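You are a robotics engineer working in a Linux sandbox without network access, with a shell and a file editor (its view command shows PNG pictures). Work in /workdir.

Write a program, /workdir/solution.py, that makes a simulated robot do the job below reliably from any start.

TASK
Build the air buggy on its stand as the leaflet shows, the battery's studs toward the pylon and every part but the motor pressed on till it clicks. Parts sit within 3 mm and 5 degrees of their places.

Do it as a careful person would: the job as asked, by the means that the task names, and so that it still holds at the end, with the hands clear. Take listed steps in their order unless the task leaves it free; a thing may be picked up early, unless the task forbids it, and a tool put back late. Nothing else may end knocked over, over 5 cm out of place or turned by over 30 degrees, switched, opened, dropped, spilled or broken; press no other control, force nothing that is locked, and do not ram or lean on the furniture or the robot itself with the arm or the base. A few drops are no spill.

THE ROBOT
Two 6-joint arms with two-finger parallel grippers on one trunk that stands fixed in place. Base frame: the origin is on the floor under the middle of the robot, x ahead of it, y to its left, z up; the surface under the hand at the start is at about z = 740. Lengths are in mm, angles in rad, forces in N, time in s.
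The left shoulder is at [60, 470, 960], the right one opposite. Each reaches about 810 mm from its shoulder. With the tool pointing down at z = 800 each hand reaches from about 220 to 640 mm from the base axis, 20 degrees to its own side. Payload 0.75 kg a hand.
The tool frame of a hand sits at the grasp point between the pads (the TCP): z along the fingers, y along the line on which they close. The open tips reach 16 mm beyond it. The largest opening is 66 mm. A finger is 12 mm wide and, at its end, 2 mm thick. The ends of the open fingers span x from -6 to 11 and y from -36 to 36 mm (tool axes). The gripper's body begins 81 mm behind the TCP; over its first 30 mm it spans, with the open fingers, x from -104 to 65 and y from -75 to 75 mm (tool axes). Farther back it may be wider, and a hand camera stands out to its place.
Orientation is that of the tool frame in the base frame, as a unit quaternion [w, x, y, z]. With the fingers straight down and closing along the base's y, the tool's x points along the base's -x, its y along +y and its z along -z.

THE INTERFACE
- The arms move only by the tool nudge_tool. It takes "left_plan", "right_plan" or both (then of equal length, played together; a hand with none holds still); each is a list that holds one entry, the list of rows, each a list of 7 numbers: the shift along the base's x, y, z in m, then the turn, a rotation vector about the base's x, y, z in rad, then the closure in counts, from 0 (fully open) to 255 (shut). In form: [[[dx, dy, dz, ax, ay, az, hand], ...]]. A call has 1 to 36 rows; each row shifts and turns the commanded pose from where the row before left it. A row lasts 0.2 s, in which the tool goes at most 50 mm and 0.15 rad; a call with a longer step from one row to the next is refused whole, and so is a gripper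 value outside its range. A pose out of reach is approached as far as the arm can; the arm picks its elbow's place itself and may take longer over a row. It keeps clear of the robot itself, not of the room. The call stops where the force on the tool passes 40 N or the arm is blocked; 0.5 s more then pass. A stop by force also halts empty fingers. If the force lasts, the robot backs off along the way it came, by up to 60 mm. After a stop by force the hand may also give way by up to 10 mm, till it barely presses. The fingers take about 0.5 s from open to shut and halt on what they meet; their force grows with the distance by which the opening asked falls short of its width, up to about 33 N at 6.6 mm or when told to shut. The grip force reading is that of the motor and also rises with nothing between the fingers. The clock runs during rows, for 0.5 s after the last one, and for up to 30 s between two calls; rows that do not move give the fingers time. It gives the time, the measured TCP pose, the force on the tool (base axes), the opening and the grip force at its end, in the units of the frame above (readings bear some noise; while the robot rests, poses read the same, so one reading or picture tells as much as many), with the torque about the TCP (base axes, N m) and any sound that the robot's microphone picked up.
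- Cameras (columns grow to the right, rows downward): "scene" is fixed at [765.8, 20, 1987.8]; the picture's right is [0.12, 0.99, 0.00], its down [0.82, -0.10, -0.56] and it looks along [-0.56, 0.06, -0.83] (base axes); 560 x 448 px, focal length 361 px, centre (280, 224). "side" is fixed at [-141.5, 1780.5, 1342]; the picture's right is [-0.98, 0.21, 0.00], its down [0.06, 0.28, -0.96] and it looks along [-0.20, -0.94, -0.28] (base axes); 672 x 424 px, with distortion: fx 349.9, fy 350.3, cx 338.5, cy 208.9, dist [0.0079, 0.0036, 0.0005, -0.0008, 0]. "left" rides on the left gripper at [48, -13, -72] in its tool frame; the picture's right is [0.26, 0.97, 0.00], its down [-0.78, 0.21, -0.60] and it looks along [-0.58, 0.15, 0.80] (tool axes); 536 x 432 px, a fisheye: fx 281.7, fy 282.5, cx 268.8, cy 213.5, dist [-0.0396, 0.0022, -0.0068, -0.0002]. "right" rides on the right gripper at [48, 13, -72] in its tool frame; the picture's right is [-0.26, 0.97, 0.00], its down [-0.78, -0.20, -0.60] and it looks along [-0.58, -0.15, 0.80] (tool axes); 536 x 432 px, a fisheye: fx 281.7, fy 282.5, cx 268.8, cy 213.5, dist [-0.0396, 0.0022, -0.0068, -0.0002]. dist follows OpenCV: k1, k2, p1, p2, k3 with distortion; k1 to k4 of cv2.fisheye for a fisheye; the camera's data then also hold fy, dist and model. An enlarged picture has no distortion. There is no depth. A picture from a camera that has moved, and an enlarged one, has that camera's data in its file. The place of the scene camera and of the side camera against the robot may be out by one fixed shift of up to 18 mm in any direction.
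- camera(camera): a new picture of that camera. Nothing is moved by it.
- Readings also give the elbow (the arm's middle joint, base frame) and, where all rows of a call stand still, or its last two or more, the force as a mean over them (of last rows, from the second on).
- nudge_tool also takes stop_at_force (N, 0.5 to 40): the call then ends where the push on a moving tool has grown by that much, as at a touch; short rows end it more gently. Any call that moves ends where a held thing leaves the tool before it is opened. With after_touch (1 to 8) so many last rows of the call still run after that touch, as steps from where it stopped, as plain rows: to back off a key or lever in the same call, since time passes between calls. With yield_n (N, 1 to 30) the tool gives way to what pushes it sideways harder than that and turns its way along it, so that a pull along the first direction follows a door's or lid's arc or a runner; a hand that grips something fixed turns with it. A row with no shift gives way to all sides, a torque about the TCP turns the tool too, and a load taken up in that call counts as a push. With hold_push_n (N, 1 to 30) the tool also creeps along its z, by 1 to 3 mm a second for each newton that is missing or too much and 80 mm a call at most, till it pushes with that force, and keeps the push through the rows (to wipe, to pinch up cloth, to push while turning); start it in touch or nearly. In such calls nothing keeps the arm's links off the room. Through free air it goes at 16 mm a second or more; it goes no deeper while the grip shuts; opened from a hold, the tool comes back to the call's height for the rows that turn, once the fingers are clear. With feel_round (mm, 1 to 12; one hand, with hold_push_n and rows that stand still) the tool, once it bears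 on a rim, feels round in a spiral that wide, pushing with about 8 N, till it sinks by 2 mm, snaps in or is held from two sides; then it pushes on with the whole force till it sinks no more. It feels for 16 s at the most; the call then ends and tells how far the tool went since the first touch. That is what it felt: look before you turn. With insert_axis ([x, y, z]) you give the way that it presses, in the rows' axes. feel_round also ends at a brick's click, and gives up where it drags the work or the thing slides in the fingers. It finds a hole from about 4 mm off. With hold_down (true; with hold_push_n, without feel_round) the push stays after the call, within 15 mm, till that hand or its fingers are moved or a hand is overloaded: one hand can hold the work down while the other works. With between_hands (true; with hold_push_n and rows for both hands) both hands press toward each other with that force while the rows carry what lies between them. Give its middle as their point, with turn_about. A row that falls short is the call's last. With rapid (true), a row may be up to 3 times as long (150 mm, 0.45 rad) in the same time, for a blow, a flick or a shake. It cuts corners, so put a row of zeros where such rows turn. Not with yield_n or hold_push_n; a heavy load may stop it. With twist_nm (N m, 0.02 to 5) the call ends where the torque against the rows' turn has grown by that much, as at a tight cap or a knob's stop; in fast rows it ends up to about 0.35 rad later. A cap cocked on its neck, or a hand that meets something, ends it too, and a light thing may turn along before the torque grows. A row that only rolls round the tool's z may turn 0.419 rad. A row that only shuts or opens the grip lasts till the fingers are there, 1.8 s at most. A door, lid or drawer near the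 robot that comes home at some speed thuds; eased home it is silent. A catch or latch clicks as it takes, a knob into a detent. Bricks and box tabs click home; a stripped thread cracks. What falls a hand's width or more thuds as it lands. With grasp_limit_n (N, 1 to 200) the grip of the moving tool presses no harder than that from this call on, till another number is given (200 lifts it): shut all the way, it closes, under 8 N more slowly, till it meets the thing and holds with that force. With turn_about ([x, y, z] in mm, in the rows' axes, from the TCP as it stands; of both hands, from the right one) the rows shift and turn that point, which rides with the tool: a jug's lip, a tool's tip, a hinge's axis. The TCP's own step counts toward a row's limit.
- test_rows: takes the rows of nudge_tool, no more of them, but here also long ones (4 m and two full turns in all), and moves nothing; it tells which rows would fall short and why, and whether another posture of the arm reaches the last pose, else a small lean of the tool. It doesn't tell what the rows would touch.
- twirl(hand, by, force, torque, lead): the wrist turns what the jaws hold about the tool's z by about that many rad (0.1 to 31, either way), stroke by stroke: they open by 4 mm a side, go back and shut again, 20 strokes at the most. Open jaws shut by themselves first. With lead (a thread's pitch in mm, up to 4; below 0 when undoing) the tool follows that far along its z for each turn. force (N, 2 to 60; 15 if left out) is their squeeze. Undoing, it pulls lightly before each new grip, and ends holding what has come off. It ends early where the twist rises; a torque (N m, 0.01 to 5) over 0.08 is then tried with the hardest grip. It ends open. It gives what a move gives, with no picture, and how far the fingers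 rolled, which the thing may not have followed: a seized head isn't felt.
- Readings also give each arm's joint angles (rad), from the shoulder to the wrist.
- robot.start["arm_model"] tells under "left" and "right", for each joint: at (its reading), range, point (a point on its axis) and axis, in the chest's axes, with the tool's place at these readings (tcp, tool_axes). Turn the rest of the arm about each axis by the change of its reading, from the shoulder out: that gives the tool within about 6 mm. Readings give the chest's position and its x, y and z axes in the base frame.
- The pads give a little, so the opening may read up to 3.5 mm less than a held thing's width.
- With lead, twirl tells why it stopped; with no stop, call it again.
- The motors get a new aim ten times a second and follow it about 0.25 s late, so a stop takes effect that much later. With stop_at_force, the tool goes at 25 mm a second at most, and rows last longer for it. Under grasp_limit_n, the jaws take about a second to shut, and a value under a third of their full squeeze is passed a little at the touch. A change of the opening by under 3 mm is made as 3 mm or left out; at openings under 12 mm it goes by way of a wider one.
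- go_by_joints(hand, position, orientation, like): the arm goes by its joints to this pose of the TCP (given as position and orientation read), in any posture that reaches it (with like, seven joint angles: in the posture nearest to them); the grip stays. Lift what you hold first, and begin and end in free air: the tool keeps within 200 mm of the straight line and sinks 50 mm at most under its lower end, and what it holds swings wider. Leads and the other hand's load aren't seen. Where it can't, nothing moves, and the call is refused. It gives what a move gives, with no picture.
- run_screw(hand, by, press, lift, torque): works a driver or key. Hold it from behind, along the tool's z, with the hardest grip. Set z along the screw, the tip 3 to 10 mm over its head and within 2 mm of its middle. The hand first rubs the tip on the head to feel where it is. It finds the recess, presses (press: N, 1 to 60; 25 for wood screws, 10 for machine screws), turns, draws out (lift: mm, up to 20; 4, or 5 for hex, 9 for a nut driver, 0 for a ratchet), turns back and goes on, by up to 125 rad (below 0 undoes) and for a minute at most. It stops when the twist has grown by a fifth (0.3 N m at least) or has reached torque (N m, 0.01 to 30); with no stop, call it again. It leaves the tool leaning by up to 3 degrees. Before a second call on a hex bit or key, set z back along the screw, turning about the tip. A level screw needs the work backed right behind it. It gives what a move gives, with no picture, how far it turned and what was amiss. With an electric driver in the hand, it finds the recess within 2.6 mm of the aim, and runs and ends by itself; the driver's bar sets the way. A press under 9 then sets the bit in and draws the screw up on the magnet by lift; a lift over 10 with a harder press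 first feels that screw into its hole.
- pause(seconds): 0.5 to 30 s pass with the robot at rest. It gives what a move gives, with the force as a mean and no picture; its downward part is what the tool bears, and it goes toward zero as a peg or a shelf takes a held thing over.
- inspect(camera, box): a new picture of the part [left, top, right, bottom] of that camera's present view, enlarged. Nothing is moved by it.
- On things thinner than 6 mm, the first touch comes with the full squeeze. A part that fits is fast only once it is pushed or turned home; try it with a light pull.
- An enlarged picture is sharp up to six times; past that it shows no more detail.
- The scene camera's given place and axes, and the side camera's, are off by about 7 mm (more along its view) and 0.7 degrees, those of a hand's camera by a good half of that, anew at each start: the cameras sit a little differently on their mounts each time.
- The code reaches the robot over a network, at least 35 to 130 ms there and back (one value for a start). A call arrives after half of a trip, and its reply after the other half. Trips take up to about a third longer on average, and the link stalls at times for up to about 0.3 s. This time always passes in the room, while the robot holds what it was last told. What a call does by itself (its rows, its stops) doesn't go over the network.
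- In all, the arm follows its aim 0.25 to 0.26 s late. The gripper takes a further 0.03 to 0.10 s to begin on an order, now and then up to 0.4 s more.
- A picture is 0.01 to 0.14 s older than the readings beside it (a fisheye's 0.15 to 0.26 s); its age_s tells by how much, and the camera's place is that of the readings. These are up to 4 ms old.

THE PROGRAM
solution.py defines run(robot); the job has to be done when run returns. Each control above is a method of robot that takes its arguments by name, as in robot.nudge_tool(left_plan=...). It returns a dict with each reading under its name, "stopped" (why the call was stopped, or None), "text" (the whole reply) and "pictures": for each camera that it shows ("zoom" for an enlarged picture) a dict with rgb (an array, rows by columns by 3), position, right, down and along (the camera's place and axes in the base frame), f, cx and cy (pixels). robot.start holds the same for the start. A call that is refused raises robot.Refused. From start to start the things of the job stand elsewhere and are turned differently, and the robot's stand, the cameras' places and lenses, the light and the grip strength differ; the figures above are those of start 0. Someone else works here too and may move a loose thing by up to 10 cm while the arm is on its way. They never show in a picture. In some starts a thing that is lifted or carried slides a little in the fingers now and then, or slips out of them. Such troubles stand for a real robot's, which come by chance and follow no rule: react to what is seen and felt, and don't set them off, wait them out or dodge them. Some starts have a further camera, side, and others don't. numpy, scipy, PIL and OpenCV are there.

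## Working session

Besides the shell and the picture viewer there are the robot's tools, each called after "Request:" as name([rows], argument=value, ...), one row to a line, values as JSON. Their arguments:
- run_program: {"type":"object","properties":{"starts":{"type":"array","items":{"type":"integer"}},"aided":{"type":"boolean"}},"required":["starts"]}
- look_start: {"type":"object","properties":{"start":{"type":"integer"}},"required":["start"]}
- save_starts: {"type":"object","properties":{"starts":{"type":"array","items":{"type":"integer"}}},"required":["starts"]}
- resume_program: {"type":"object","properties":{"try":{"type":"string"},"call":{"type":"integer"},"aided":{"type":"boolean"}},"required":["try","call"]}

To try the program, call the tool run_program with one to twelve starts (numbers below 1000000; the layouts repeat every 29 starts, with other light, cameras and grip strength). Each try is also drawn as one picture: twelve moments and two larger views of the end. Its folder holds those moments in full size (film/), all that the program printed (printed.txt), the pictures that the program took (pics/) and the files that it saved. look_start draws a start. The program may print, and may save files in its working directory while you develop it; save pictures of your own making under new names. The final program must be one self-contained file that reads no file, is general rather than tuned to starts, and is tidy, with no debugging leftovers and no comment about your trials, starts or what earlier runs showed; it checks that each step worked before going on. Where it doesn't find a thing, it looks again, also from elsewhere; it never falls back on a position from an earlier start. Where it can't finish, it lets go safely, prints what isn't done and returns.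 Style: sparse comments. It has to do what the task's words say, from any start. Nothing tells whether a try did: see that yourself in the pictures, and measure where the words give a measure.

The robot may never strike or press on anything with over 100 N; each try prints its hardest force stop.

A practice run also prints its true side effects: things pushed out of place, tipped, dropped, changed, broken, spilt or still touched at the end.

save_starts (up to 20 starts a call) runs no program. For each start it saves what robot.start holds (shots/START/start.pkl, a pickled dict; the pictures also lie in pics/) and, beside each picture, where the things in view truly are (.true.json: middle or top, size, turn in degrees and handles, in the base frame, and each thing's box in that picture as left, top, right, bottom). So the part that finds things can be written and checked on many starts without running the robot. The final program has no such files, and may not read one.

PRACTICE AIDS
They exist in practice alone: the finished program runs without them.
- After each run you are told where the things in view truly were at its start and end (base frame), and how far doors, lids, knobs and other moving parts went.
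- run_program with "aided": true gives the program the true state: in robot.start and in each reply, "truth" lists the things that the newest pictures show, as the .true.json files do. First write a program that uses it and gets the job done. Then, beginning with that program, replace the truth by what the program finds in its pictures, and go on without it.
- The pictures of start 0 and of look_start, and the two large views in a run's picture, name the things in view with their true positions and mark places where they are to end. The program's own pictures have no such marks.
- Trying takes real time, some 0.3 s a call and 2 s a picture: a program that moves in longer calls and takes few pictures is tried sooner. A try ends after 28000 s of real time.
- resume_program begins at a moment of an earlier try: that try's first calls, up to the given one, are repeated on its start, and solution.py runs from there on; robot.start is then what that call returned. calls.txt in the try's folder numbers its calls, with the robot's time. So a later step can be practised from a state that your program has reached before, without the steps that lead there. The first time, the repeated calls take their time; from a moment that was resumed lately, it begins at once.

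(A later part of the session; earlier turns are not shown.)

```bash
cd /workdir && cat dev/a_geom.py dev/b_vision.py dev/d_kin.py
```

```text
"""Builds the air buggy with two soft arms, guided by edge models fitted to the hand cameras' pictures.

Lengths are in mm, angles in rad, forces in N. Poses are 4x4 matrices. Every part is modelled as it
sits on the finished buggy: x across it, y toward the pylon, z up.
"""
import itertools

import cv2
import numpy as np
from scipy.spatial import ConvexHull
from scipy.spatial.transform import Rotation

X, Y, Z = np.eye(3)
DEG = np.pi / 180


class Trouble(Exception):
    pass


# ---------------------------------------------------------------- poses

def turn(vector):
    return cv2.Rodrigues(np.asarray(vector, float))[0]


def turn_of(matrix):
    return Rotation.from_matrix(matrix).as_rotvec()


def pose(place=(0, 0, 0), rotation=np.eye(3)):
    out = np.eye(4)
    out[:3, :3], out[:3, 3] = rotation, place
    return out


def spin(vector):
    return pose(rotation=turn(vector))


def inverse(a):
    return pose(-a[:3, :3].T @ a[:3, 3], a[:3, :3].T)


def carry(a, points):
    return np.asarray(points, float) @ a[:3, :3].T + a[:3, 3]


def shifted(a, step):
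    """The pose moved by step[:3] and turned about its own origin by step[3:], in the outer axes."""
    return pose(a[:3, 3] + step[:3], turn(step[3:]) @ a[:3, :3] if len(step) > 3 else a[:3, :3])


def gap(a, b):
    """The step that takes pose a to pose b."""
    return np.r_[b[:3, 3] - a[:3, 3], turn_of(b[:3, :3] @ a[:3, :3].T)]


def size(v):
    return np.linalg.norm(v, axis=-1)


def unit(v):
    return v / (size(v)[..., None] + 1e-12)


def skew(v):
    return np.cross(np.eye(3), v)


def spread(shift, tilt, axes=np.eye(3)):
    """Covariance of a step, from its deviations (mm, degrees) along the given axes."""
    both = np.kron(np.eye(2), axes)
    return both @ np.diag(np.r_[np.ones(3) * shift, np.ones(3) * tilt * DEG] ** 2) @ both.T


# ---------------------------------------------------------------- shapes

class Solid:
    """A convex piece of a shape. A plain one only hides or blocks; its edges aren't looked for."""

    def __init__(self, points, plain=False):
        hull = ConvexHull(np.asarray(points, float))
        self.points, self.plain = hull.points[hull.vertices], plain
        self.planes = np.unique(hull.equations.round(5), axis=0)
        self.middle = (self.points.min(0) + self.points.max(0)) / 2
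        self.radius = size(self.points - self.middle).max()
        normals = hull.equations[:, :3]
        self.edges = [(*hull.points[np.delete(hull.simplices[i], k)], normals[i], normals[j])
                      for i, near in enumerate(hull.neighbors) for k, j in enumerate(near)
                      if i < j and normals[i] @ normals[j] < 0.9999]

    def distance(self, points):
        return (points @ self.planes[:, :3].T + self.planes[:, 3]).max(1)

    def blocks(self, points, eye):
        """Which of the sight lines from the points to the eye pass through the piece."""
        rays, out = eye - points, np.zeros(len(points), bool)
        along = np.clip(((self.middle - points) * rays).sum(1) / (rays * rays).sum(1), 0, 1)
        near = size(points + along[:, None] * rays - self.middle) < self.radius
        if near.any():
            slope = rays[near] @ self.planes[:, :3].T + 1e-9
            cut = -(points[near] @ self.planes[:, :3].T + self.planes[:, 3] + 0.04) / slope
            out[near] = np.where(slope < 0, cut, 0).max(1).clip(0) < np.where(slope > 0, cut, 1).min(1).clip(None, 1)
        return out


def corners(xs, ys, zs):
    return list(itertools.product(*[(-v, v) if np.isscalar(v) else v for v in (xs, ys, zs)]))


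def block(xs, ys, zs, plain=False):
    return Solid(corners(xs, ys, zs), plain)


def bevelled(x, y, low, high, bevel):
    return Solid(corners(x, y, (low, high - bevel)) + corners(x - bevel, y - bevel, [high]))


def ring(radius, height, at=(0, 0), axis=2, sides=32):
    angle = np.arange(sides) * 2 * np.pi / sides
    points = np.c_[at[0] + radius * np.cos(angle), at[1] + radius * np.sin(angle)]
    return np.insert(points, axis, height, axis=1)


def lathe(profile, at=(0, 0), axis=2, sides=32, plain=False):
    return Solid(np.vstack([ring(r, h, at, axis, sides) for r, h in profile]), plain)


def frame(x, y, wall, zs, middle=0):
    """Four walls round a rectangle whose outer half sizes are x and y."""
    return ([block((s * x, s * (x - wall)), (middle - y, middle + y), zs) for s in (-1, 1)]
            + [block(x - wall, (middle + s * y, middle + s * (y - wall)), zs) for s in (-1, 1)])


class Shape:
    """Convex solids and closed outlines drawn on them, with points sampled along all their edges."""

    def __init__(self, solids, outlines=(), pitch=0.8):
        self.solids = solids
        self.points = np.vstack([s.points for s in solids])
        self.low, self.high = self.points.min(0), self.points.max(0)
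        self.middle, self.radius = (self.low + self.high) / 2, size(self.high - self.low) / 2
        edges = [e for s in solids if not s.plain for e in s.edges]
        count = len(edges)
        for line, normal in outlines:
            line = np.asarray(line, float)
            edges += [(a, b, normal, normal) for a, b in zip(line, np.roll(line, -1, 0))]
        rows = []
        for k, (a, b, n1, n2) in enumerate(edges):
            n = max(1, round(size(b - a) / pitch))
            rows += [np.r_[a + (b - a) * (i + 0.5) / n, (b - a) / n, n1, n2, k >= count] for i in range(n)]
        rows = np.reshape(rows, (-1, 13))
        rows = rows[(rows[:, 12] > 0) | ~self.seam(rows)]
        self.at, self.run, self.left, self.right = (rows[:, i:i + 3] for i in (0, 3, 6, 9))
        self.crease = ((self.left * self.right).sum(1) < 0.88) | (rows[:, 12] > 0)

    def distance(self, points):
        return np.min([s.distance(points) for s in self.solids], axis=0)

    def seam(self, rows):
        """Edge samples that are buried, or where the face goes on in a neighbouring solid."""
        at, run = rows[:, :3], unit(rows[:, 3:6])
        out = self.distance(at) < -0.02
        for mine, other in ((rows[:, 6:9], rows[:, 9:12]), (rows[:, 9:12], rows[:, 6:9])):
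            onward = np.cross(run, mine)
            beyond = at + 0.1 * onward * np.sign((onward * other).sum(1))[:, None]
            out |= ((self.distance(beyond - 0.01 * mine) < 0) & (self.distance(beyond + 0.01 * mine) > 0)
                    & (self.distance(at + 0.03 * unit(mine + other)) > 0))
        return out

    def hides(self, points, eye):
        out = np.zeros(len(points), bool)
        for solid in self.solids:
            out[~out] = solid.blocks(points[~out], eye)
        return out

    def seen(self, eye):
        """The edge samples that show from the eye, as creases or as the outline."""
        a, b = ((eye - self.at) * self.left).sum(1) > 0, ((eye - self.at) * self.right).sum(1) > 0
        index = np.flatnonzero(np.where(self.crease, a | b, a != b))
        return index[~self.hides(self.at[index], eye)]


# ---------------------------------------------------------------- pictures

class Picture:
    """An enlarged, undistorted picture with its edge strength by direction."""

    def __init__(self, data):
        self.rgb, self.f, self.centre = data['rgb'], data['f'], np.array([data['cx'], data['cy']]) - 0.5
        self.limit = np.array(self.rgb.shape[1::-1])
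        self.smooth = cv2.GaussianBlur(self.rgb.astype(np.float32), (0, 0), 0.9)
        gx, gy = (cv2.Sobel(self.smooth, -1, *order, scale=1 / 8) for order in ((1, 0), (0, 1)))
        self.tensor = np.dstack([(gx * gx).sum(2), (gx * gy).sum(2), (gy * gy).sum(2)])
        light = cv2.GaussianBlur(self.smooth.mean(2), (0, 0), 3)
        self.floor = 0.9 + 0.016 * light + 0.8 * np.sqrt(np.median(self.tensor[..., 0] + self.tensor[..., 2]))
        self.maps = {}

    def project(self, points):
        return self.f * points[:, :2] / np.maximum(points[:, 2:], 1) + self.centre

    def ray(self, pixel):
        return unit(np.r_[(pixel - self.centre) / self.f, 1])

    def inside(self, pixels, border=4):
        return ((pixels > border) & (pixels < self.limit - 1 - border)).all(-1)

    @staticmethod
    def strength(tensor, nx, ny, floor):
        across = tensor[..., 0] * nx * nx + 2 * tensor[..., 1] * nx * ny + tensor[..., 2] * ny * ny
        along = tensor[..., 0] + tensor[..., 2] - across
        clean = np.maximum(np.sqrt(np.abs(across)) - 1.5 * np.sqrt(np.abs(along)), 0) / floor
        return np.sqrt(np.abs(across)), clean ** 2 / (1 + clean ** 2)

    def edges_near(self, pixels, normals, reach):
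        """For each pixel the offset along its normal to the likeliest edge, and how sure that edge is."""
        steps = np.arange(-np.ceil(reach) - 1, np.ceil(reach) + 1.1, 0.5)
        grid = (pixels[:, None] + steps[:, None] * normals[:, None]).astype(np.float32)
        tensor, floor = (cv2.remap(m, grid, None, cv2.INTER_LINEAR, borderMode=cv2.BORDER_REPLICATE)
                         for m in (self.tensor, self.floor))
        raw, sure = self.strength(tensor, normals[:, :1], normals[:, 1:], floor)
        before, here, after = raw[:, :-4], raw[:, 2:-2], raw[:, 4:]
        peak = (here >= raw[:, 1:-3]) & (here > raw[:, 3:-1]) & (here > before) & (here > after)
        best = (peak * sure[:, 2:-2] * np.exp(-(steps[2:-2] / reach) ** 2 * 1.5)).argmax(1)
        pick = np.arange(len(pixels)), best
        fine = 0.5 * (after[pick] - before[pick]) / np.maximum(2 * here[pick] - before[pick] - after[pick], 1e-6)
        return steps[2:-2][best] + np.clip(fine, -0.6, 0.6), (peak * sure[:, 2:-2])[pick]

    def votes(self, pixels, normals, weights, reach, cell):
        """Mean edge support of the pixels for each shift by whole cells within the reach."""
        if cell not in self.maps:
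            angles = np.arange(12) * np.pi / 12
            maps = [self.strength(self.tensor, np.float32(np.cos(a)), np.float32(np.sin(a)), self.floor)[1] for a in angles]
            self.maps[cell] = np.stack([cv2.GaussianBlur(cv2.dilate(m, np.ones((cell | 1, cell | 1))), (0, 0), 0.5 * cell)
                                        [::cell, ::cell] for m in maps])
        n = int(np.ceil(reach / cell))
        windows = np.lib.stride_tricks.sliding_window_view(
            np.pad(self.maps[cell], ((0, 0), (n, n + 1), (n, n + 1))), (2 * n + 1, 2 * n + 1), axis=(1, 2))
        way = np.round(np.arctan2(normals[:, 1], normals[:, 0]) * 12 / np.pi).astype(int) % 12
        u, v = np.round(pixels / cell).astype(int).T
        return np.tensordot(weights / weights.sum(), windows[way, v, u], 1), np.arange(-n, n + 1) * cell


class Fit:
    """Fits a shape's pose in the camera's frame to pictures taken from one place.

    screens are (shape, pose) pairs that may hide it, in the camera's frame; riders hide it and move with it.
    """

    def __init__(self, pictures, shape, screens=(), riders=()):
        self.pictures, self.shape, self.screens, self.riders = pictures, shape, screens, riders

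    def samples(self, at):
        index = self.shape.seen(inverse(at)[:3, 3])
        for shape, where in [*self.screens, *[(s, at @ p) for s, p in self.riders]]:
            back = inverse(where)
            index = index[~shape.hides(carry(back @ at, self.shape.at[index]), back[:3, 3])]
        return index

    def trace(self, picture, at, index):
        points = carry(at, self.shape.at[index])
        pixels = picture.project(points)
        run = picture.project(points + self.shape.run[index] @ at[:3, :3].T) - pixels
        keep = picture.inside(pixels) & (points[:, 2] > 15)
        return points[keep], pixels[keep], unit(run[keep, ::-1] * [1, -1]), size(run[keep])

    def slide(self, at, reach):
        """The best of the sideways shifts up to the reach (mm), and its edge support."""
        picture = self.pictures[0]
        points, pixels, normals, length = self.trace(picture, at, self.samples(at))
        if len(points) < 12:
            return at, 0
        depth = np.median(points[:, 2])
        reach = reach * picture.f / depth
        thin = slice(None, None, len(points) // 300 + 1)
        votes, shifts = picture.votes(pixels[thin], normals[thin], length[thin], reach, int(np.clip(reach / 9, 2, 6)))
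        votes = votes * (1 - 0.1 * (shifts[:, None] ** 2 + shifts ** 2) / max(reach, 4) ** 2)
        v, u = np.unravel_index(votes.argmax(), votes.shape)
        return shifted(at, np.array([shifts[u], shifts[v], 0]) * depth / picture.f), votes.max()

    def equations(self, at, index, reach):
        rows = []
        for picture in self.pictures:
            points, pixels, normals, length = self.trace(picture, at, index)
            if len(points):
                offset, sure = picture.edges_near(pixels, normals, reach)
                lever = np.c_[normals, -(normals * points[:, :2]).sum(1) / points[:, 2]] * (picture.f / points[:, 2:])
                rows.append(np.c_[lever, np.cross(points - at[:3, 3], lever), offset, sure, length])
        rows = np.vstack(rows + [np.zeros((0, 9))])
        return rows[:, :6], rows[:, 6], rows[:, 7], rows[:, 8]

    def refine(self, at, prior, doubt, reaches=(9, 7, 5, 4, 3, 2.5, 2, 2)):
        """Returns the pose, its covariance, and the share of its edges that the pictures bear out."""
        belief = np.linalg.inv(doubt)
        for k, reach in enumerate(reaches):
            if k % 3 == 0:
                index = self.samples(at)
            slope, offset, sure, length = self.equations(at, index, reach)
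            step, pull = np.zeros(6), gap(at, prior)
            for _ in range(3):
                weight = sure * length / 25 / (1 + ((offset - slope @ step) / (0.3 * reach)) ** 2) ** 2
                firm = belief + slope.T @ (slope * weight[:, None])
                step = np.linalg.solve(firm, belief @ pull + slope.T @ (weight * offset))
            at = shifted(at, step)
        self.length = length.sum()
        support = (length * np.minimum(2 * sure, 1) * np.exp(-((offset - slope @ step) / 1.4) ** 2)).sum()
        return at, np.linalg.inv(firm), support / (self.length + 30)


# ---------------------------------------------------------------- the arms' geometry

SIDE = {'left': -1, 'right': 1}
UPPER, FORE, HAND = np.array([60., 0, 300]), 300., 199.7
LOWEST = np.array([-3.05, -1.81, 0.30, -3.05, -1.83, -3.05])
HIGHEST = np.array([3.05, 1.22, 3.10, 3.05, 2.19, 3.05])


def chain(shoulder, q):
    """The tool's pose, and a point on and the direction of each joint's axis."""
    waist = turn(Z * q[0])
    upper = waist @ turn(Y * q[1])
    fore = upper @ turn(Y * q[2])
    rolled = fore @ turn(Z * q[3])
    tool = rolled @ turn(Y * q[4]) @ turn(Z * q[5])
    elbow = shoulder + upper @ UPPER
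    wrist = elbow + FORE * fore[:, 2]
    return (pose(wrist + HAND * tool[:, 2], tool), np.array([shoulder, shoulder, elbow, wrist, wrist, wrist]),
            np.array([Z, waist[:, 1], waist[:, 1], fore[:, 2], rolled[:, 1], tool[:, 2]]))


def jacobian(shoulder, q):
    tool, points, axes = chain(shoulder, q)
    return np.vstack([np.cross(axes, tool[:3, 3] - points).T, axes.T])


def joints_for(shoulder, tools):
    """Joint angles (elbow up, wrist bent down) for one or many tool poses; NaN where they are out of reach."""
    tools = np.asarray(tools)
    x, y, z = np.moveaxis(tools[..., :3, 3] - HAND * tools[..., :3, 2] - shoulder, -1, 0)
    out, length, upper = np.hypot(x, y), np.sqrt(x * x + y * y + z * z), size(UPPER)
    bend = (length ** 2 - upper ** 2 - FORE ** 2) / (2 * upper * FORE)
    bend = np.arccos(np.where(np.abs(bend) < 1, bend, np.nan))
    lift = np.arctan2(out, z) - np.arctan2(FORE * np.sin(bend), upper + FORE * np.cos(bend))
    crank, waist, slope = np.arctan2(UPPER[0], UPPER[2]), np.arctan2(y, x), lift + bend
    cw, sw, cs, ss = np.cos(waist), np.sin(waist), np.cos(slope), np.sin(slope)
    fore = np.stack([np.stack(axis, -1) for axis in ((cw * cs, sw * cs, -ss), (-sw, cw, 0 * cw), (cw * ss, sw * ss, cs))], -2)
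    m = fore @ tools[..., :3, :3]
    return np.stack([waist, lift - crank, bend + crank, np.arctan2(m[..., 1, 2], m[..., 0, 2]),
                     np.arccos(np.clip(m[..., 2, 2], -1, 1)), np.arctan2(m[..., 2, 1], -m[..., 2, 0])], -1)
```

```bash
cd /workdir && cat dev/lib.py dev/dims.py dev/fit_parts.py dev/fit_ch.py dev/base0.py dev/t4.py dev/id1.py dev/id2.py dev/fit_fing.py show.py
```

```text
import os; os.environ["OMP_NUM_THREADS"]=os.environ["OPENBLAS_NUM_THREADS"]="1"
import glob,pickle,os
_d=os.path.dirname(os.path.abspath(__file__))
for _f in sorted(glob.glob(_d+'/[a-y]_*.py')): exec(compile(open(_f).read(),_f,'exec'))
from PIL import Image,ImageDraw
def campose(p): return pose(p['position'],np.array([p['right'],p['down'],p['along']]).T)
def overlay(pic,items,scale=1,rot=180,text='',crop=None):
    im=cv2.resize(np.ascontiguousarray(pic.rgb),None,fx=scale,fy=scale,interpolation=cv2.INTER_CUBIC)
    allp=[]
    for fit,at,col in items:
        pts,px,n,l=fit.trace(pic,at,fit.samples(at)); allp.append(px)
        for p,nn,ll in zip(px,n,l):
            t=np.array([-nn[1],nn[0]])*min(ll,6)*0.3
            a=((p+0.5-t)*scale-0.5)*16; b=((p+0.5+t)*scale-0.5)*16
            cv2.line(im,tuple(int(v) for v in a),tuple(int(v) for v in b),col,1,cv2.LINE_AA,4)
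    im=Image.fromarray(im)
    if crop:
        px=np.vstack(allp)*scale; c=(px.min(0)+px.max(0))/2; w=(px.max(0)-px.min(0)).max()/2+12*scale
        im=im.crop((int(c[0]-w),int(c[1]-w),int(c[0]+w),int(c[1]+w))).resize((crop,crop),Image.LANCZOS)
    im=im.rotate(rot); ImageDraw.Draw(im).text((3,3),text,fill=(255,0,255)); return im
def sheet(ims,cols,out='/workdir/pics/a.png'):
    w=max(i.width for i in ims);h=max(i.height for i in ims)
    M=Image.new('RGB',(w*cols,h*((len(ims)+cols-1)//cols)))
    for k,i in enumerate(ims): M.paste(i,((k%cols)*w,(k//cols)*h))
    M.save(out)
np.set_printoptions(precision=2,suppress=True,linewidth=170)
from lib import *
from scipy.spatial import cKDTree
def fitdims(make,par,views,fixed=(),iters=4,reaches=(7,5,3,2.5,2,2),sig=1.0,screens=None):
    """views: list of [Picture,pose]; refines par (dict) and poses."""
    free=[k for k in par if k not in fixed]; p0=dict(par)
    for it in range(iters):
        sh=make(**par); D=[]
        def key(s): 
            return np.c_[s.at,3*(s.left+s.right),3*np.abs(unit(s.run))]
        for k in free:
            s2=make(**{**par,k:par[k]+0.05}); j=cKDTree(key(s2)).query(key(sh))[1]
            d=s2.at[j]-sh.at; t=unit(s2.run[j]); d-=t*(d*t).sum(1)[:,None]; d[size(d)>0.2]=0; D.append(d/0.05)
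        D=np.array(D); n=len(free); H=np.eye(n+6*len(views))*1e-4; g=np.zeros(len(H)); sc=[]
        H[:n,:n]+=np.eye(n)/sig**2; g[:n]+=np.array([p0[k]-par[k] for k in free])/sig**2
        reach=reaches[min(it,len(reaches)-1)]
        for i,v in enumerate(views):
            f=Fit([v[0]],sh,screens=v[2] if len(v)>2 else ())
            v[1],_,s=f.refine(v[1],v[1],spread(5,4),reaches=(reach+1,reach,reach)); sc.append(s)
            idx=f.samples(v[1]); pts=carry(v[1],sh.at[idx]); idx=idx[v[0].inside(v[0].project(pts))&(pts[:,2]>15)]
            J,off,sure,ln=f.equations(v[1],idx,reach)
            Jd=np.einsum('kni,ni->nk',D[:,idx]@v[1][:3,:3].T,J[:,:3])
            A=np.zeros((len(idx),len(H))); A[:,:n]=Jd; A[:,n+6*i:n+6*i+6]=J
            w=sure*ln/25/(1+(off/(0.6*reach))**2)**2
            H+=A.T@(A*w[:,None]); g+=A.T@(w*off)
        st=np.linalg.solve(H,g); sd=np.sqrt(np.diag(np.linalg.inv(H)))
        for k,name in enumerate(free): par[name]+=st[k]
        for i,v in enumerate(views): v[1]=shifted(v[1],st[n+6*i:n+6*i+6])
    print(np.array(sc)); print(', '.join(f'{k}={par[k]:.2f}({sd[i]:.2f})' for i,k in enumerate(free)))
    return make(**par)
from dims import *
import sys
L6=pickle.load(open('/workdir/runs/006_start0/log.pkl','rb'))
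def battery(x,y0,y1,h,b,sx,sr,sy,sz):
    return Shape([Solid(corners(x,(y0,y1),(0,h-b))+corners(x-b,(y0+b,y1-b),[h]))]+[lathe([(sr,y1),(sr,sy)],(s*sx,sz),1) for s in(-1,1)])
def bumper(x,y,h,hx,hr):
    return Shape([block(x,y,(0,h))],[(ring(hr,h,(s*hx,0)),Z) for s in(-1,1)])
def switch(x,y,h,b,br,bh,bb,hr,hz):
    return Shape([bevelled(x,y,0,h,b),lathe([(br,h),(br,bh-bb),(br-bb,bh)])]+[lathe([(hr,hz),(hr,-.2)],(s*7,0)) for s in(-1,1)])
def beacon(r0,h0,r1,h1,r2,h2,r3,h3,hr,hz):
    return Shape([lathe([(r0,0),(r0,h0)]),lathe([(r1,h0),(r1,h1),(r2,h2),(r3,h3)]),lathe([(hr,hz),(hr,-.2)])])
def motor(r,f,fx,cx,cz,y0,y1,yc,b,b1,br,by,sr,sy):
    def sec(y,k=0):
        q=[(fx,f),(cx,cz),(r*.97,f*.33),(r,0)]
        return [(i*x*(1-k/r),y,j*z*(1-k/f)) for x,z in q for i in(-1,1) for j in(-1,1)]
    return Shape([Solid(np.vstack([sec(y0,b),sec(y0+b),sec(y1-b1),sec(y1,b1)])),lathe([(br,y1),(br,by)],axis=1),lathe([(sr,by),(sr,sy)],axis=1)],
      [([(-5,yc,f),(5,yc,f)],Z)])
def clamp(x,y,h,b,t,w):
    return Shape([bevelled(x,y,h-t,h,b)]+[block((s*x,s*(x-w)),y,(0,h-t)) for s in(-1,1)])
def pylon(px,py,z1,z2,x,y,zf,ze,zs,ys,w,we,hx,hy,hz):
    return Shape([block(px,py,(0,z1)),Solid(corners(px,py,[z1])+corners(x,y,(z2,zf)))]
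      +[block((s*x,s*(x-w)),ys,(zf,zs)) for s in(-1,1)]+[block(x,(s*y,s*(y-we)),(zf,ze)) for s in(-1,1)]+[block(hx,hy,(0,hz))])
def cab(x,y,h,x1,a1,b1,x2,a2,b2,h2,sy,sr,sh,so):
    return Shape([block(x,y,(0,h)),Solid(corners(x1,(a1,b1),[h])+corners(x2,(a2,b2),[h2])),lathe([(sr,h2),(sr,sh)],(0,sy))],[(ring(so,sh,(0,sy)),Z)])
def wheel(r,w,b,br,rr,hr,hx,hole,cr,cx):
    return Shape([lathe([(r-br,-w),(r,-w+b),(r,w-b),(r-br,w)],axis=0,sides=48),block(9,(-12,12),(-21,-13),True)],
      [(ring(rr,-w,axis=0),-X),(ring(rr,w,axis=0),X),(ring(hr,-hx,axis=0),-X),(ring(hole,-hx,axis=0),-X),(ring(cr,cx,axis=0),X)])
M={
'battery':(battery,dict(x=13,y0=-24,y1=21,h=17,b=1,sx=6.5,sr=3,sy=24,sz=8.5),[375,-145,765],('x',)),
'bumper':(bumper,dict(x=30,y=7,h=14,hx=16,hr=2.9),[320,-215,765],('x',)),
'switch':(switch,dict(x=13,y=8,h=13,b=1,br=5,bh=16.5,bb=.6,hr=7,hz=-11),[315,-140,776.5],('x',)),
'beacon':(beacon,dict(r0=7,h0=11,r1=6.2,h1=16,r2=5,h2=20,r3=2.5,h3=22.5,hr=7.8,hz=-11),[385,-225,776.5],('r0',)),
'motor':(motor,dict(r=10,f=7.5,fx=5.8,cx=8.3,cz=5.4,y0=-12.5,y1=12.8,yc=-7.4,b=1,b1=.8,br=3,by=14.3,sr=1,sy=22.5),[450,-134.5,780.5],('r','y0')),
'clamp':(clamp,dict(x=15.5,y=8,h=17,b=1,t=3,w=2.5),[450,-215,765],('x',)),
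'pylon':(pylon,dict(px=10,py=7,z1=38,z2=43,x=13,y=15.5,zf=47,ze=51,zs=53,ys=12.5,w=2.5,we=2.5,hx=14.5,hy=11.5,hz=11),[520,-140,765],('y',)),
'cab':(cab,dict(x=18.5,y=29.5,h=20,x1=17,a1=-15,b1=27,x2=15,a2=-5,b2=25,h2=35,sy=12,sr=7,sh=47,so=4),[500,240,765],('y',)),
'wheel':(wheel,dict(r=21,w=6,b=1.5,br=2,rr=15,hr=5,hx=6,hole=2.5,cr=4.5,cx=7),[397,201,786],('r',)),
}
if __name__=='__main__':
  ims=[]
  for name in sys.argv[1:]:
    mk,par,c,fx=M[name]; sh=mk(**par); views=[]
    for l in L6:
        if l['tag'].startswith(name) and l['tag']!='pylon 0 -25':
            pic=Picture(l['pic']); T=inverse(campose(l['pic']))@pose(c,turn(Z*np.pi/2) if name=='bumper' else np.eye(3))
            f=Fit([pic],sh); best=None
            for s in (0.94,0.97,1,1.03):
                T1=T.copy(); T1[:3,3]*=s
                a,v=f.slide(T1,22)
                if best is None or v>best[1]: best=a,v
            a,_,s=f.refine(best[0],best[0],spread(4,2)); views.append([pic,a])
    print(name); sh=fitdims(mk,par,views,fixed=fx,iters=9,reaches=(10,9,7,6,5,4,3,2.5,2))
    ims+=[overlay(v[0],[(Fit([v[0]],sh),v[1],(0,255,255) if name in('battery','pylon','wheel') else (0,0,255))],2,crop=400) for v in views]
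    pickle.dump([(v[1]) for v in views],open(f'/tmp/{name}.pkl','wb'))
  sheet(ims,4 if len(ims)>9 else 3)
from dims import *
def make(w,y0,y1,th,px,py,pr,ph,pc,sx,sy,sr,sh,sc,so,tx,ty,tm,tw,tz,kx,ky,km,kw,kz,ay,az,ar,ax,cr,cx,bx,by,bz):
    S=[block(w,(y0,y1),(-th,0))]+frame(tx,ty,tw,(0,tz),tm)+frame(kx,ky,kw,(0,kz),km); O=[]
    for s in (-1,1):
        S+=[lathe([(pr,0),(pr,ph-pc),(pr-pc,ph)],(s*px,py)),lathe([(sr,0),(sr,sh-sc),(sr-sc,sh)],(s*sx,sy))]
        O+=[(ring(so,sh,(s*sx,sy)),Z)]
        for e in (-1,1):
            S+=[lathe([(ar,s*cx),(ar,s*(ax-.6)),(ar-.6,s*ax)],(e*ay,az),0),lathe([(cr,s*bx),(cr,s*cx)],(e*ay,az),0),block((s*(bx-4),s*bx),(e*ay-by,e*ay+by),(bz,-th),True)]
        S+=[block((s*29,s*35),26,(-4,1),True)]
    S+=[block(38,30,(-31,-4),True),block(23,50,(-31,-4),True)]
    return Shape(S,O)
par=dict(w=28,y0=-98,y1=85,th=4,px=16,py=-89,pr=2.5,ph=10,pc=.7,sx=7,sy=-54,sr=6.8,sh=11.5,sc=.5,so=3.3,tx=16,ty=27,tm=0,tw=2.5,tz=8.5,kx=13.2,ky=10.2,km=62,kw=2.5,kz=12.5,ay=58,az=-9,ar=2,ax=41,cr=4,cx=30,bx=28,by=7,bz=-15)
V=pickle.load(open('chviews.pkl','rb')); views=[[Picture(v[0]['pic']),v[1]] for v in V.values()]
sh=fitdims(make,par,views,fixed=('y0','y1','by','bz'),iters=7,reaches=(6,5,4,3,2.5,2))
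sheet([overlay(v[0],[(Fit([v[0]],sh),v[1],(0,0,255))],1.4) for v in (views[1],views[3],views[9],views[10])],2)
pickle.dump({k:(V[k][0],v[1]) for k,v in zip(V,views)},open('chviews2.pkl','wb'))
import numpy as np, time, pickle, cv2
from scipy.spatial.transform import Rotation as Rot
def qR(q): return Rot.from_quat([q[1],q[2],q[3],q[0]]).as_matrix()
def Rq(R):
    q=Rot.from_matrix(R).as_quat(); return [float(q[3]),float(q[0]),float(q[1]),float(q[2])]
def rv(v): return Rot.from_rotvec(v).as_matrix()
DOWN=np.diag([-1.,1,-1])
def tool(yaw=0,pitch=0,roll=0):
    return Rot.from_euler('xyz',[roll,-pitch,yaw],degrees=True).as_matrix()@DOWN
class Bot:
    def __init__(s,robot):
        s.r=robot; s.last=robot.start; s.grip={'left':0,'right':0}; s.log=[]
        s.mount={}
        for h in ('left','right'):
            p=robot.start['pictures'].get(h)
            if p is None: p=robot.camera(camera=h)['pictures'][h]
            P,R=s.pose(h)
            s.mount[h]=(R.T@(p['position']-P),R.T@np.array([p['right'],p['down'],p['along']]).T,p)
    def pose(s,h): return np.array(s.last[h+'_position']),qR(s.last[h+'_orientation'])
    def call(s,n,**k):
        r=getattr(s.r,n)(**k)
        if 'left_position' in r: s.last=r
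        if r.get('stopped'): print('STOPPED',n,r['stopped'])
        return r
    def line(s,h,p,R,step=30,**k):
        p0,R0=s.pose(h); d=np.array(p,float)-p0; w=Rot.from_matrix(R@R0.T).as_rotvec()
        n=int(max(1,np.ceil(np.linalg.norm(d)/step),np.ceil(np.linalg.norm(w)/0.14)))
        rows=[list(map(float,d/n/1000))+list(map(float,w/n))+[s.grip[h]]]*n
        while rows:
            r=s.call('nudge_tool',**{h+'_plan':[rows[:36]]},**k); rows=rows[36:]
        return r
    def fish(s,h,X):
        p=s.mount[h][2]; X=np.atleast_2d(X)
        r=np.hypot(X[:,0],X[:,1])+1e-9; th=np.arctan2(r,X[:,2]); k=p['dist']
        td=th*(1+k[0]*th**2+k[1]*th**4+k[2]*th**6+k[3]*th**8)
        return np.c_[p['f']*td*X[:,0]/r+p['cx'],p['fy']*td*X[:,1]/r+p['cy']]
    def zoom(s,h,target,half,tag=''):
        P,R=s.pose(h); c,Rc,p=s.mount[h]
        X=(R@Rc).T@(np.array(target)-P-R@c); u=s.fish(h,X)[0]; w=half/np.linalg.norm(X)*p['f']
        box=[int(max(0,u[0]-w)),int(max(0,u[1]-w)),int(min(536,u[0]+w)),int(min(432,u[1]+w))]
        z=s.call('inspect',camera=h,box=box)['pictures']['zoom']
        s.log.append(dict(tag=tag,hand=h,box=box,pic=z,read={k:v for k,v in s.last.items() if k not in('pictures','text','truth')}))

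        return z
    def view(s,h,target,dist,R):
        c,Rc,_=s.mount[h]
        d=-c/np.linalg.norm(c)
        p=np.array(target)-R@(c+d*dist)
        s.line(h,p,R); s.call('pause',seconds=1.0)
    def save(s): pickle.dump(s.log,open('log.pkl','wb'))
def run(robot):
    b=Bot(robot); D=[]; rng=np.random.default_rng(1)
    SH={'left':np.array([60,470,960.]),'right':np.array([60,-470,960.])}
    cmd={}
    def rec(h,tag): D.append(dict(tag=tag,hand=h,T=cmd[h].copy(),read={k:v for k,v in b.last.items() if k not in('pictures','text')}))
    def rows(h,qs,tag):
        R=[]
        for q in qs:
            T=chain(SH[h],q)[0]; g=gap(cmd[h],T); R.append([*map(float,g[:3]/1000),*map(float,g[3:]),0]); cmd[h]=T
        while R: b.call('nudge_tool',**{h+'_plan':[R[:36]]}); R=R[36:]
        rec(h,tag)
    def go(h,T):
        q0=joints_for(SH[h],cmd[h]); q1=joints_for(SH[h],T); n=int(np.ceil((np.abs(q1-q0)*[1.6,1.7,1.3,1,1,1]).sum()/0.13))+1
        rows(h,[q0+(q1-q0)*(i+1)/n for i in range(n)]+[q1]*6,'go')
    def viewpose(h,t,dist,R):
        c=b.mount[h][0]; return pose(np.array(t)-R@(c-c/size(c)*dist),R)
    def ok(h,T):
        q=joints_for(SH[h],T); return np.all(q>LOWEST+.1) and np.all(q<HIGHEST-.1) and q[4]>.4
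    for h,p in (('left',[300,300,1000]),('right',[300,-300,1000])):
        b.call('go_by_joints',hand=h,position=p,orientation=Rq(DOWN)); cmd[h]=pose(p,DOWN)
    for h in ('right','left'):
        n=0
        while n<30:
            t=[430,rng.uniform(-30,70),797]; R=Rot.from_rotvec([*rng.uniform(-.45,.45,2),0]).as_matrix()@tool(rng.uniform(-180,180))
            T=viewpose(h,t,rng.uniform(190,240),R); T[2,3]+=10
            if not ok(h,T) or not ok(h,shifted(T,np.array([0,0,30.]))) or T[2,3]<870 or T[0,3]>490: continue
            n+=1; go(h,shifted(T,np.array([0,0,rng.choice([0,0,30.])]))); go(h,T); b.call('pause',seconds=1.5); rec(h,'view'); b.zoom(h,t,85,'chassis'); b.log[-1]['T']=T
        go(h,pose([400,-SIDE[h]*50,900],DOWN))
        q0=joints_for(SH[h],cmd[h])
        for j in range(6):
            q=q0.copy()
            for s in [1]*6+[-1]*12+[1]*6:
                q[j]+=s*[.003,.005,.005,.006,.006,.01][j]; rows(h,[q]*4,f'step{j}')
        for k in range(6): b.call('pause',seconds=2); rec(h,'creep')
        if h=='right':
            for name,t,hf in (('pylon',[520,-140,795],38),('prop',[520,-220,785],38),('beacon',[385,-225,783],28)):
                for yaw,pitch in ((0,0),(30,35),(60,-10),(90,35),(130,0),(150,30),(-40,10))[:7 if name!='beacon' else 3]:
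                    T=viewpose(h,t,175,tool(yaw,pitch))
                    if ok(h,T) and ok(h,pose([*T[:2,3],900],T[:3,:3])) and T[2,3]>815:
                        U=T.copy(); U[2,3]=900; go(h,U); go(h,T); b.zoom(h,t,hf,f'{name} {yaw} {pitch}'); go(h,U)
        go(h,pose([300,-SIDE[h]*300,1000],DOWN)); b.save(); pickle.dump(D,open('D.pkl','wb'))
    b.save(); pickle.dump(D,open('D.pkl','wb'))
from lib import *
SH={'left':np.array([60,470,960.]),'right':np.array([60,-470,960.])}
def qR(q): return Rotation.from_quat([q[1],q[2],q[3],q[0]]).as_matrix()
def qread(r,h): return np.delete(r[h+'_joint angles'],2)*[SIDE[h],1,1,SIDE[h],1,SIDE[h]]
def tres(r,h,q):
    F=r.get(h+'_mean force',r[h+'_force']); J=jacobian(SH[h],q); return -(J[:3].T@F/1000+J[3:].T@r[h+'_torque'])
if __name__=='__main__':
  D=pickle.load(open('../runs/010_start0/D.pkl','rb'))
  for h in SH:
    d=[x for x in D if x['hand']==h]
    e=np.array([gap(chain(SH[h],qread(x['read'],h))[0],pose(x['read'][h+'_position'],qR(x['read'][h+'_orientation']))) for x in d])
    print(h,'fk err',e.mean(0)*[1,1,1,1e3,1e3,1e3],e.std(0)*[1,1,1,1e3,1e3,1e3])
    v=[x for x in d if x['tag']=='view']
    for x in v[::4]:
        q=qread(x['read'],h); print(q,(joints_for(SH[h],x['T'])-q)*1e3,tres(x['read'],h,q))
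  h='right'; d=[x for x in D if x['hand']==h]
  for j in range(6):
    s=[x for x in d if x['tag']==f'step{j}']
    print(j,'lag',np.round([(joints_for(SH[h],x['T'])-qread(x['read'],h))[j]*1e3 for x in s]).astype(int).tolist())
    print('  tau',np.round([tres(x['read'],h,qread(x['read'],h))[j] for x in s],1).tolist())
from id1 import *
D=pickle.load(open('../runs/010_start0/D.pkl','rb'))
h='right'; d=[x for x in D if x['hand']==h]
for j in (0,2,3):
    s=[x for x in d if x['tag']==f'step{j}']
    q0=joints_for(SH[h],s[0]['T'])
    for x in s[:13]:
        r=x['read']; print(j,np.round((joints_for(SH[h],x['T'])-q0)[j]*1e3),np.round((qread(r,h)-q0)*1e3).astype(int),r[h+'_position'],r[h+'_mean force'])
for x in d:
    if x['tag']=='creep': r=x['read']; print(np.round((qread(r,h)-joints_for(SH[h],x['T']))*1e3).astype(int),r[h+'_position'],r[h+'_mean force'])
D=pickle.load(open('../runs/007_start0/D.pkl','rb'))
for x in D[14:40:2]:
    r=x['read']; q=qread(r,h); J=jacobian(SH[h],q)
    print(x['tag'],np.round((joints_for(SH[h],pose(x['p'],x['R']))-q)*1e3).astype(int),-J[:3].T@r[h+'_mean force']/1000,-J[3:].T@r[h+'_torque'])
from id1 import *
from scipy.optimize import least_squares
def finger(w,s,a,xc,xd,t0,t1,t2,sl,y0):
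    y=w/2+y0
    P=[(-a,y,16),(a,y,16),(-a,y+t0,16),(a,y+t0,16),(xc,y+sl,-20),(xd,y+sl,-20),(xc,y+t1,-20),(xd,y+t2,-20)]
    return np.array(P)*[1,s,1]
L=pickle.load(open('/workdir/runs/007_start0/log.pkl','rb'))[:3]
h='right'; r=L[0]['read']; T=pose(r[h+'_position'],qR(r[h+'_orientation'])); M0=inverse(campose(L[0]['pic']))@T
print(inverse(M0))
pts={0:[(386,272),(403,306),(108,338),(108,380)],2:[(305,293),(320,328),(202,322),(205,357)]}
def res(x):
    M=shifted(M0,x[:6]); out=list(x[:6]*[.1,.1,.1,100,100,100])
    for i,u in pts.items():
        p=L[i]['pic']; w=L[i]['read'][h+'_grip_width']/2+x[7]
        c=carry(M,[(-x[6],-w,16),(x[6],-w,16),(-x[6],w,16),(x[6],w,16)])
        out+=list((p['f']*c[:,:2]/c[:,2:]+[p['cx'],p['cy']]-(536-np.array(u))).ravel())
    return out
s=least_squares(res,np.r_[np.zeros(6),6,0]); print(s.x*[1,1,1,57,57,57,1,1],np.abs(s.fun).max())
M=shifted(M0,s.x[:6]); print(inverse(M))
# edge fit
par=dict(a=s.x[6],xc=-10.5,xd=18,t0=.8,t1=12,t2=12,sl=1,y0=s.x[7])
pics=[Picture(l['pic']) for l in L]
def segs(M,par,w):
    out=[]
    for sg in(-1,1):
        P=carry(M,finger(w,sg,**par)); out+=[(P[0],P[4]),(P[0],P[1]),(P[3],P[7])]
    return out
def sample(M,par,i):
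    U=[];N=[]
    for a,b in segs(M,par,L[i]['read'][h+'_grip_width']):
        t=np.linspace(.08,.92,25)[:,None]; U.append(pics[i].project(a+(b-a)*t)); d=np.diff(pics[i].project(np.array([a,b])),axis=0)[0]; N.append(np.tile(unit(d[::-1]*[1,-1]),(25,1)))
    return np.vstack(U),np.vstack(N)
keys=['a','xc','xd','t0','t2','sl','y0']; x=np.r_[s.x[:6],[par[k] for k in keys]]
def un(x): return shifted(M0,x[:6]),{**par,**dict(zip(keys,x[6:]))}
x0=x.copy()
for reach in (25,20,12,8,5,3,3):
    obs=[]
    for i in range(3):
        U,N=sample(*un(x),i); off,sure=pics[i].edges_near(U,N,reach); obs.append((U+N*off[:,None],N,sure*pics[i].inside(U)*(sure>.5)))
    def res(x): return np.r_[x[:6]*[.1,.1,.1,100,100,100],(x[6:]-x0[6:])*.2,np.concatenate([((sample(*un(x),i)[0]-o[0])*o[1]).sum(1)*o[2] for i,o in enumerate(obs)])]
    s=least_squares(res,x,loss='cauchy',f_scale=reach/4); x=s.x
print(x[:6]*[1,1,1,57,57,57],un(x)[1],np.sqrt((s.fun**2).mean())); print(inverse(un(x)[0]))
ims=[]
for i in range(3):
    im=Image.fromarray((255*(pics[i].rgb/255.)**0.6).astype(np.uint8)); d=ImageDraw.Draw(im)
    for u in sample(*un(x),i)[0]: d.point(tuple(u+.5),fill=(255,0,0))
    ims.append(im.rotate(180))
sheet(ims,3)
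import sys,pickle,numpy as np
from PIL import Image,ImageDraw
# show.py log.pkl out cols rot scale idx...
L=pickle.load(open(sys.argv[1],'rb')); cols=int(sys.argv[3]); rot=int(sys.argv[4]); sc=float(sys.argv[5])
idx=[int(a) for a in sys.argv[6:]]
ims=[]
for i in idx:
    im=Image.fromarray(L[i]['pic']['rgb']).rotate(rot); im=im.resize((int(im.width*sc),int(im.height*sc)),Image.LANCZOS)
    ImageDraw.Draw(im).text((3,3),f"{i} {L[i]['tag']}",fill=(255,0,255)); ims.append(im)
w=max(i.width for i in ims);h=max(i.height for i in ims)
M=Image.new('RGB',(w*cols,h*((len(ims)+cols-1)//cols)))
for k,i in enumerate(ims): M.paste(i,((k%cols)*w,(k//cols)*h))
M.save(sys.argv[2])
```

View /workdir/start0/pics/000_scene.png

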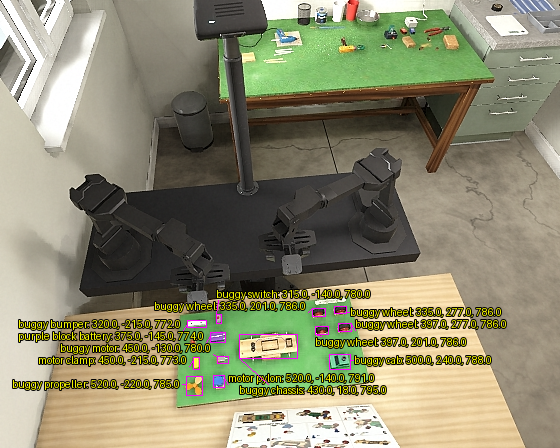

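```bash
cd /workdir && python show.py runs/010_start0/log.pkl pics/a.png 3 180 1 30 31 32 33 34 && python show.py runs/010_start0/log.pkl pics/b.png 3 180 1 35 36 37 38 39 && python -c "
import pickle
L=pickle.load(open('runs/006_start0/log.pkl','rb'))
print([(i,l['tag']) for i,l in enumerate(L)])
L=pickle.load(open('runs/008_start0/log.pkl','rb'))
print([(i,l['tag']) for i,l in enumerate(L)])
"; ls runs/*
```

```text
[(0, 'chassis 0 -30'), (1, 'chassis 0 -30'), (2, 'chassis 0 15'), (3, 'chassis 0 15'), (4, 'chassis 75 10'), (5, 'chassis 75 10'), (6, 'chassis -75 10'), (7, 'chassis -75 10'), (8, 'switch 0 -25'), (9, 'bumper 0 -25'), (10, 'beacon 0 -25'), (11, 'battery 0 -25'), (12, 'motor 0 -25'), (13, 'clamp 0 -25'), (14, 'prop 0 -25'), (15, 'pylon 0 -25'), (16, 'switch 10 15'), (17, 'bumper 10 15'), (18, 'beacon 10 15'), (19, 'battery 10 15'), (20, 'motor 10 15'), (21, 'clamp 10 15'), (22, 'prop 10 15'), (23, 'pylon 10 15'), (24, 'switch 80 15'), (25, 'bumper 80 15'), (26, 'beacon 80 15'), (27, 'battery 80 15'), (28, 'motor 80 15'), (29, 'clamp 80 15'), (30, 'prop 80 15'), (31, 'pylon 80 15'), (32, 'wheel 0 -25'), (33, 'cab 0 -25'), (34, 'wheel -10 15'), (35, 'cab -10 15'), (36, 'wheel -90 15'), (37, 'cab -90 15'), (38, 'wheel -170 15')]
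[(0, 'side front'), (1, 'side rear'), (2, 'front'), (3, 'obl'), (4, 'rear'), (5, 'rear'), (6, 'rear far'), (7, 'obl')]
runs/002_start1:
pics

runs/004_start0:
calls.txt
film
film.png
pics
printed.txt
solution.py

runs/005_start0:
calls.txt
film
film.png
pics
printed.txt
solution.py

runs/006_start0:
calls.txt
film
film.png
log.pkl
pics
printed.txt
solution.py

runs/007_start0:
D.pkl
calls.txt
film
film.png
log.pkl
pics
printed.txt
solution.py

runs/008_start0:
calls.txt
film
film.png
log.pkl
pics
printed.txt
solution.py

runs/009_start0:
calls.txt
film
film.png
pics
printed.txt
solution.py

runs/010_start0:
D.pkl
calls.txt
film
film.png
log.pkl
pics
printed.txt
solution.py
```

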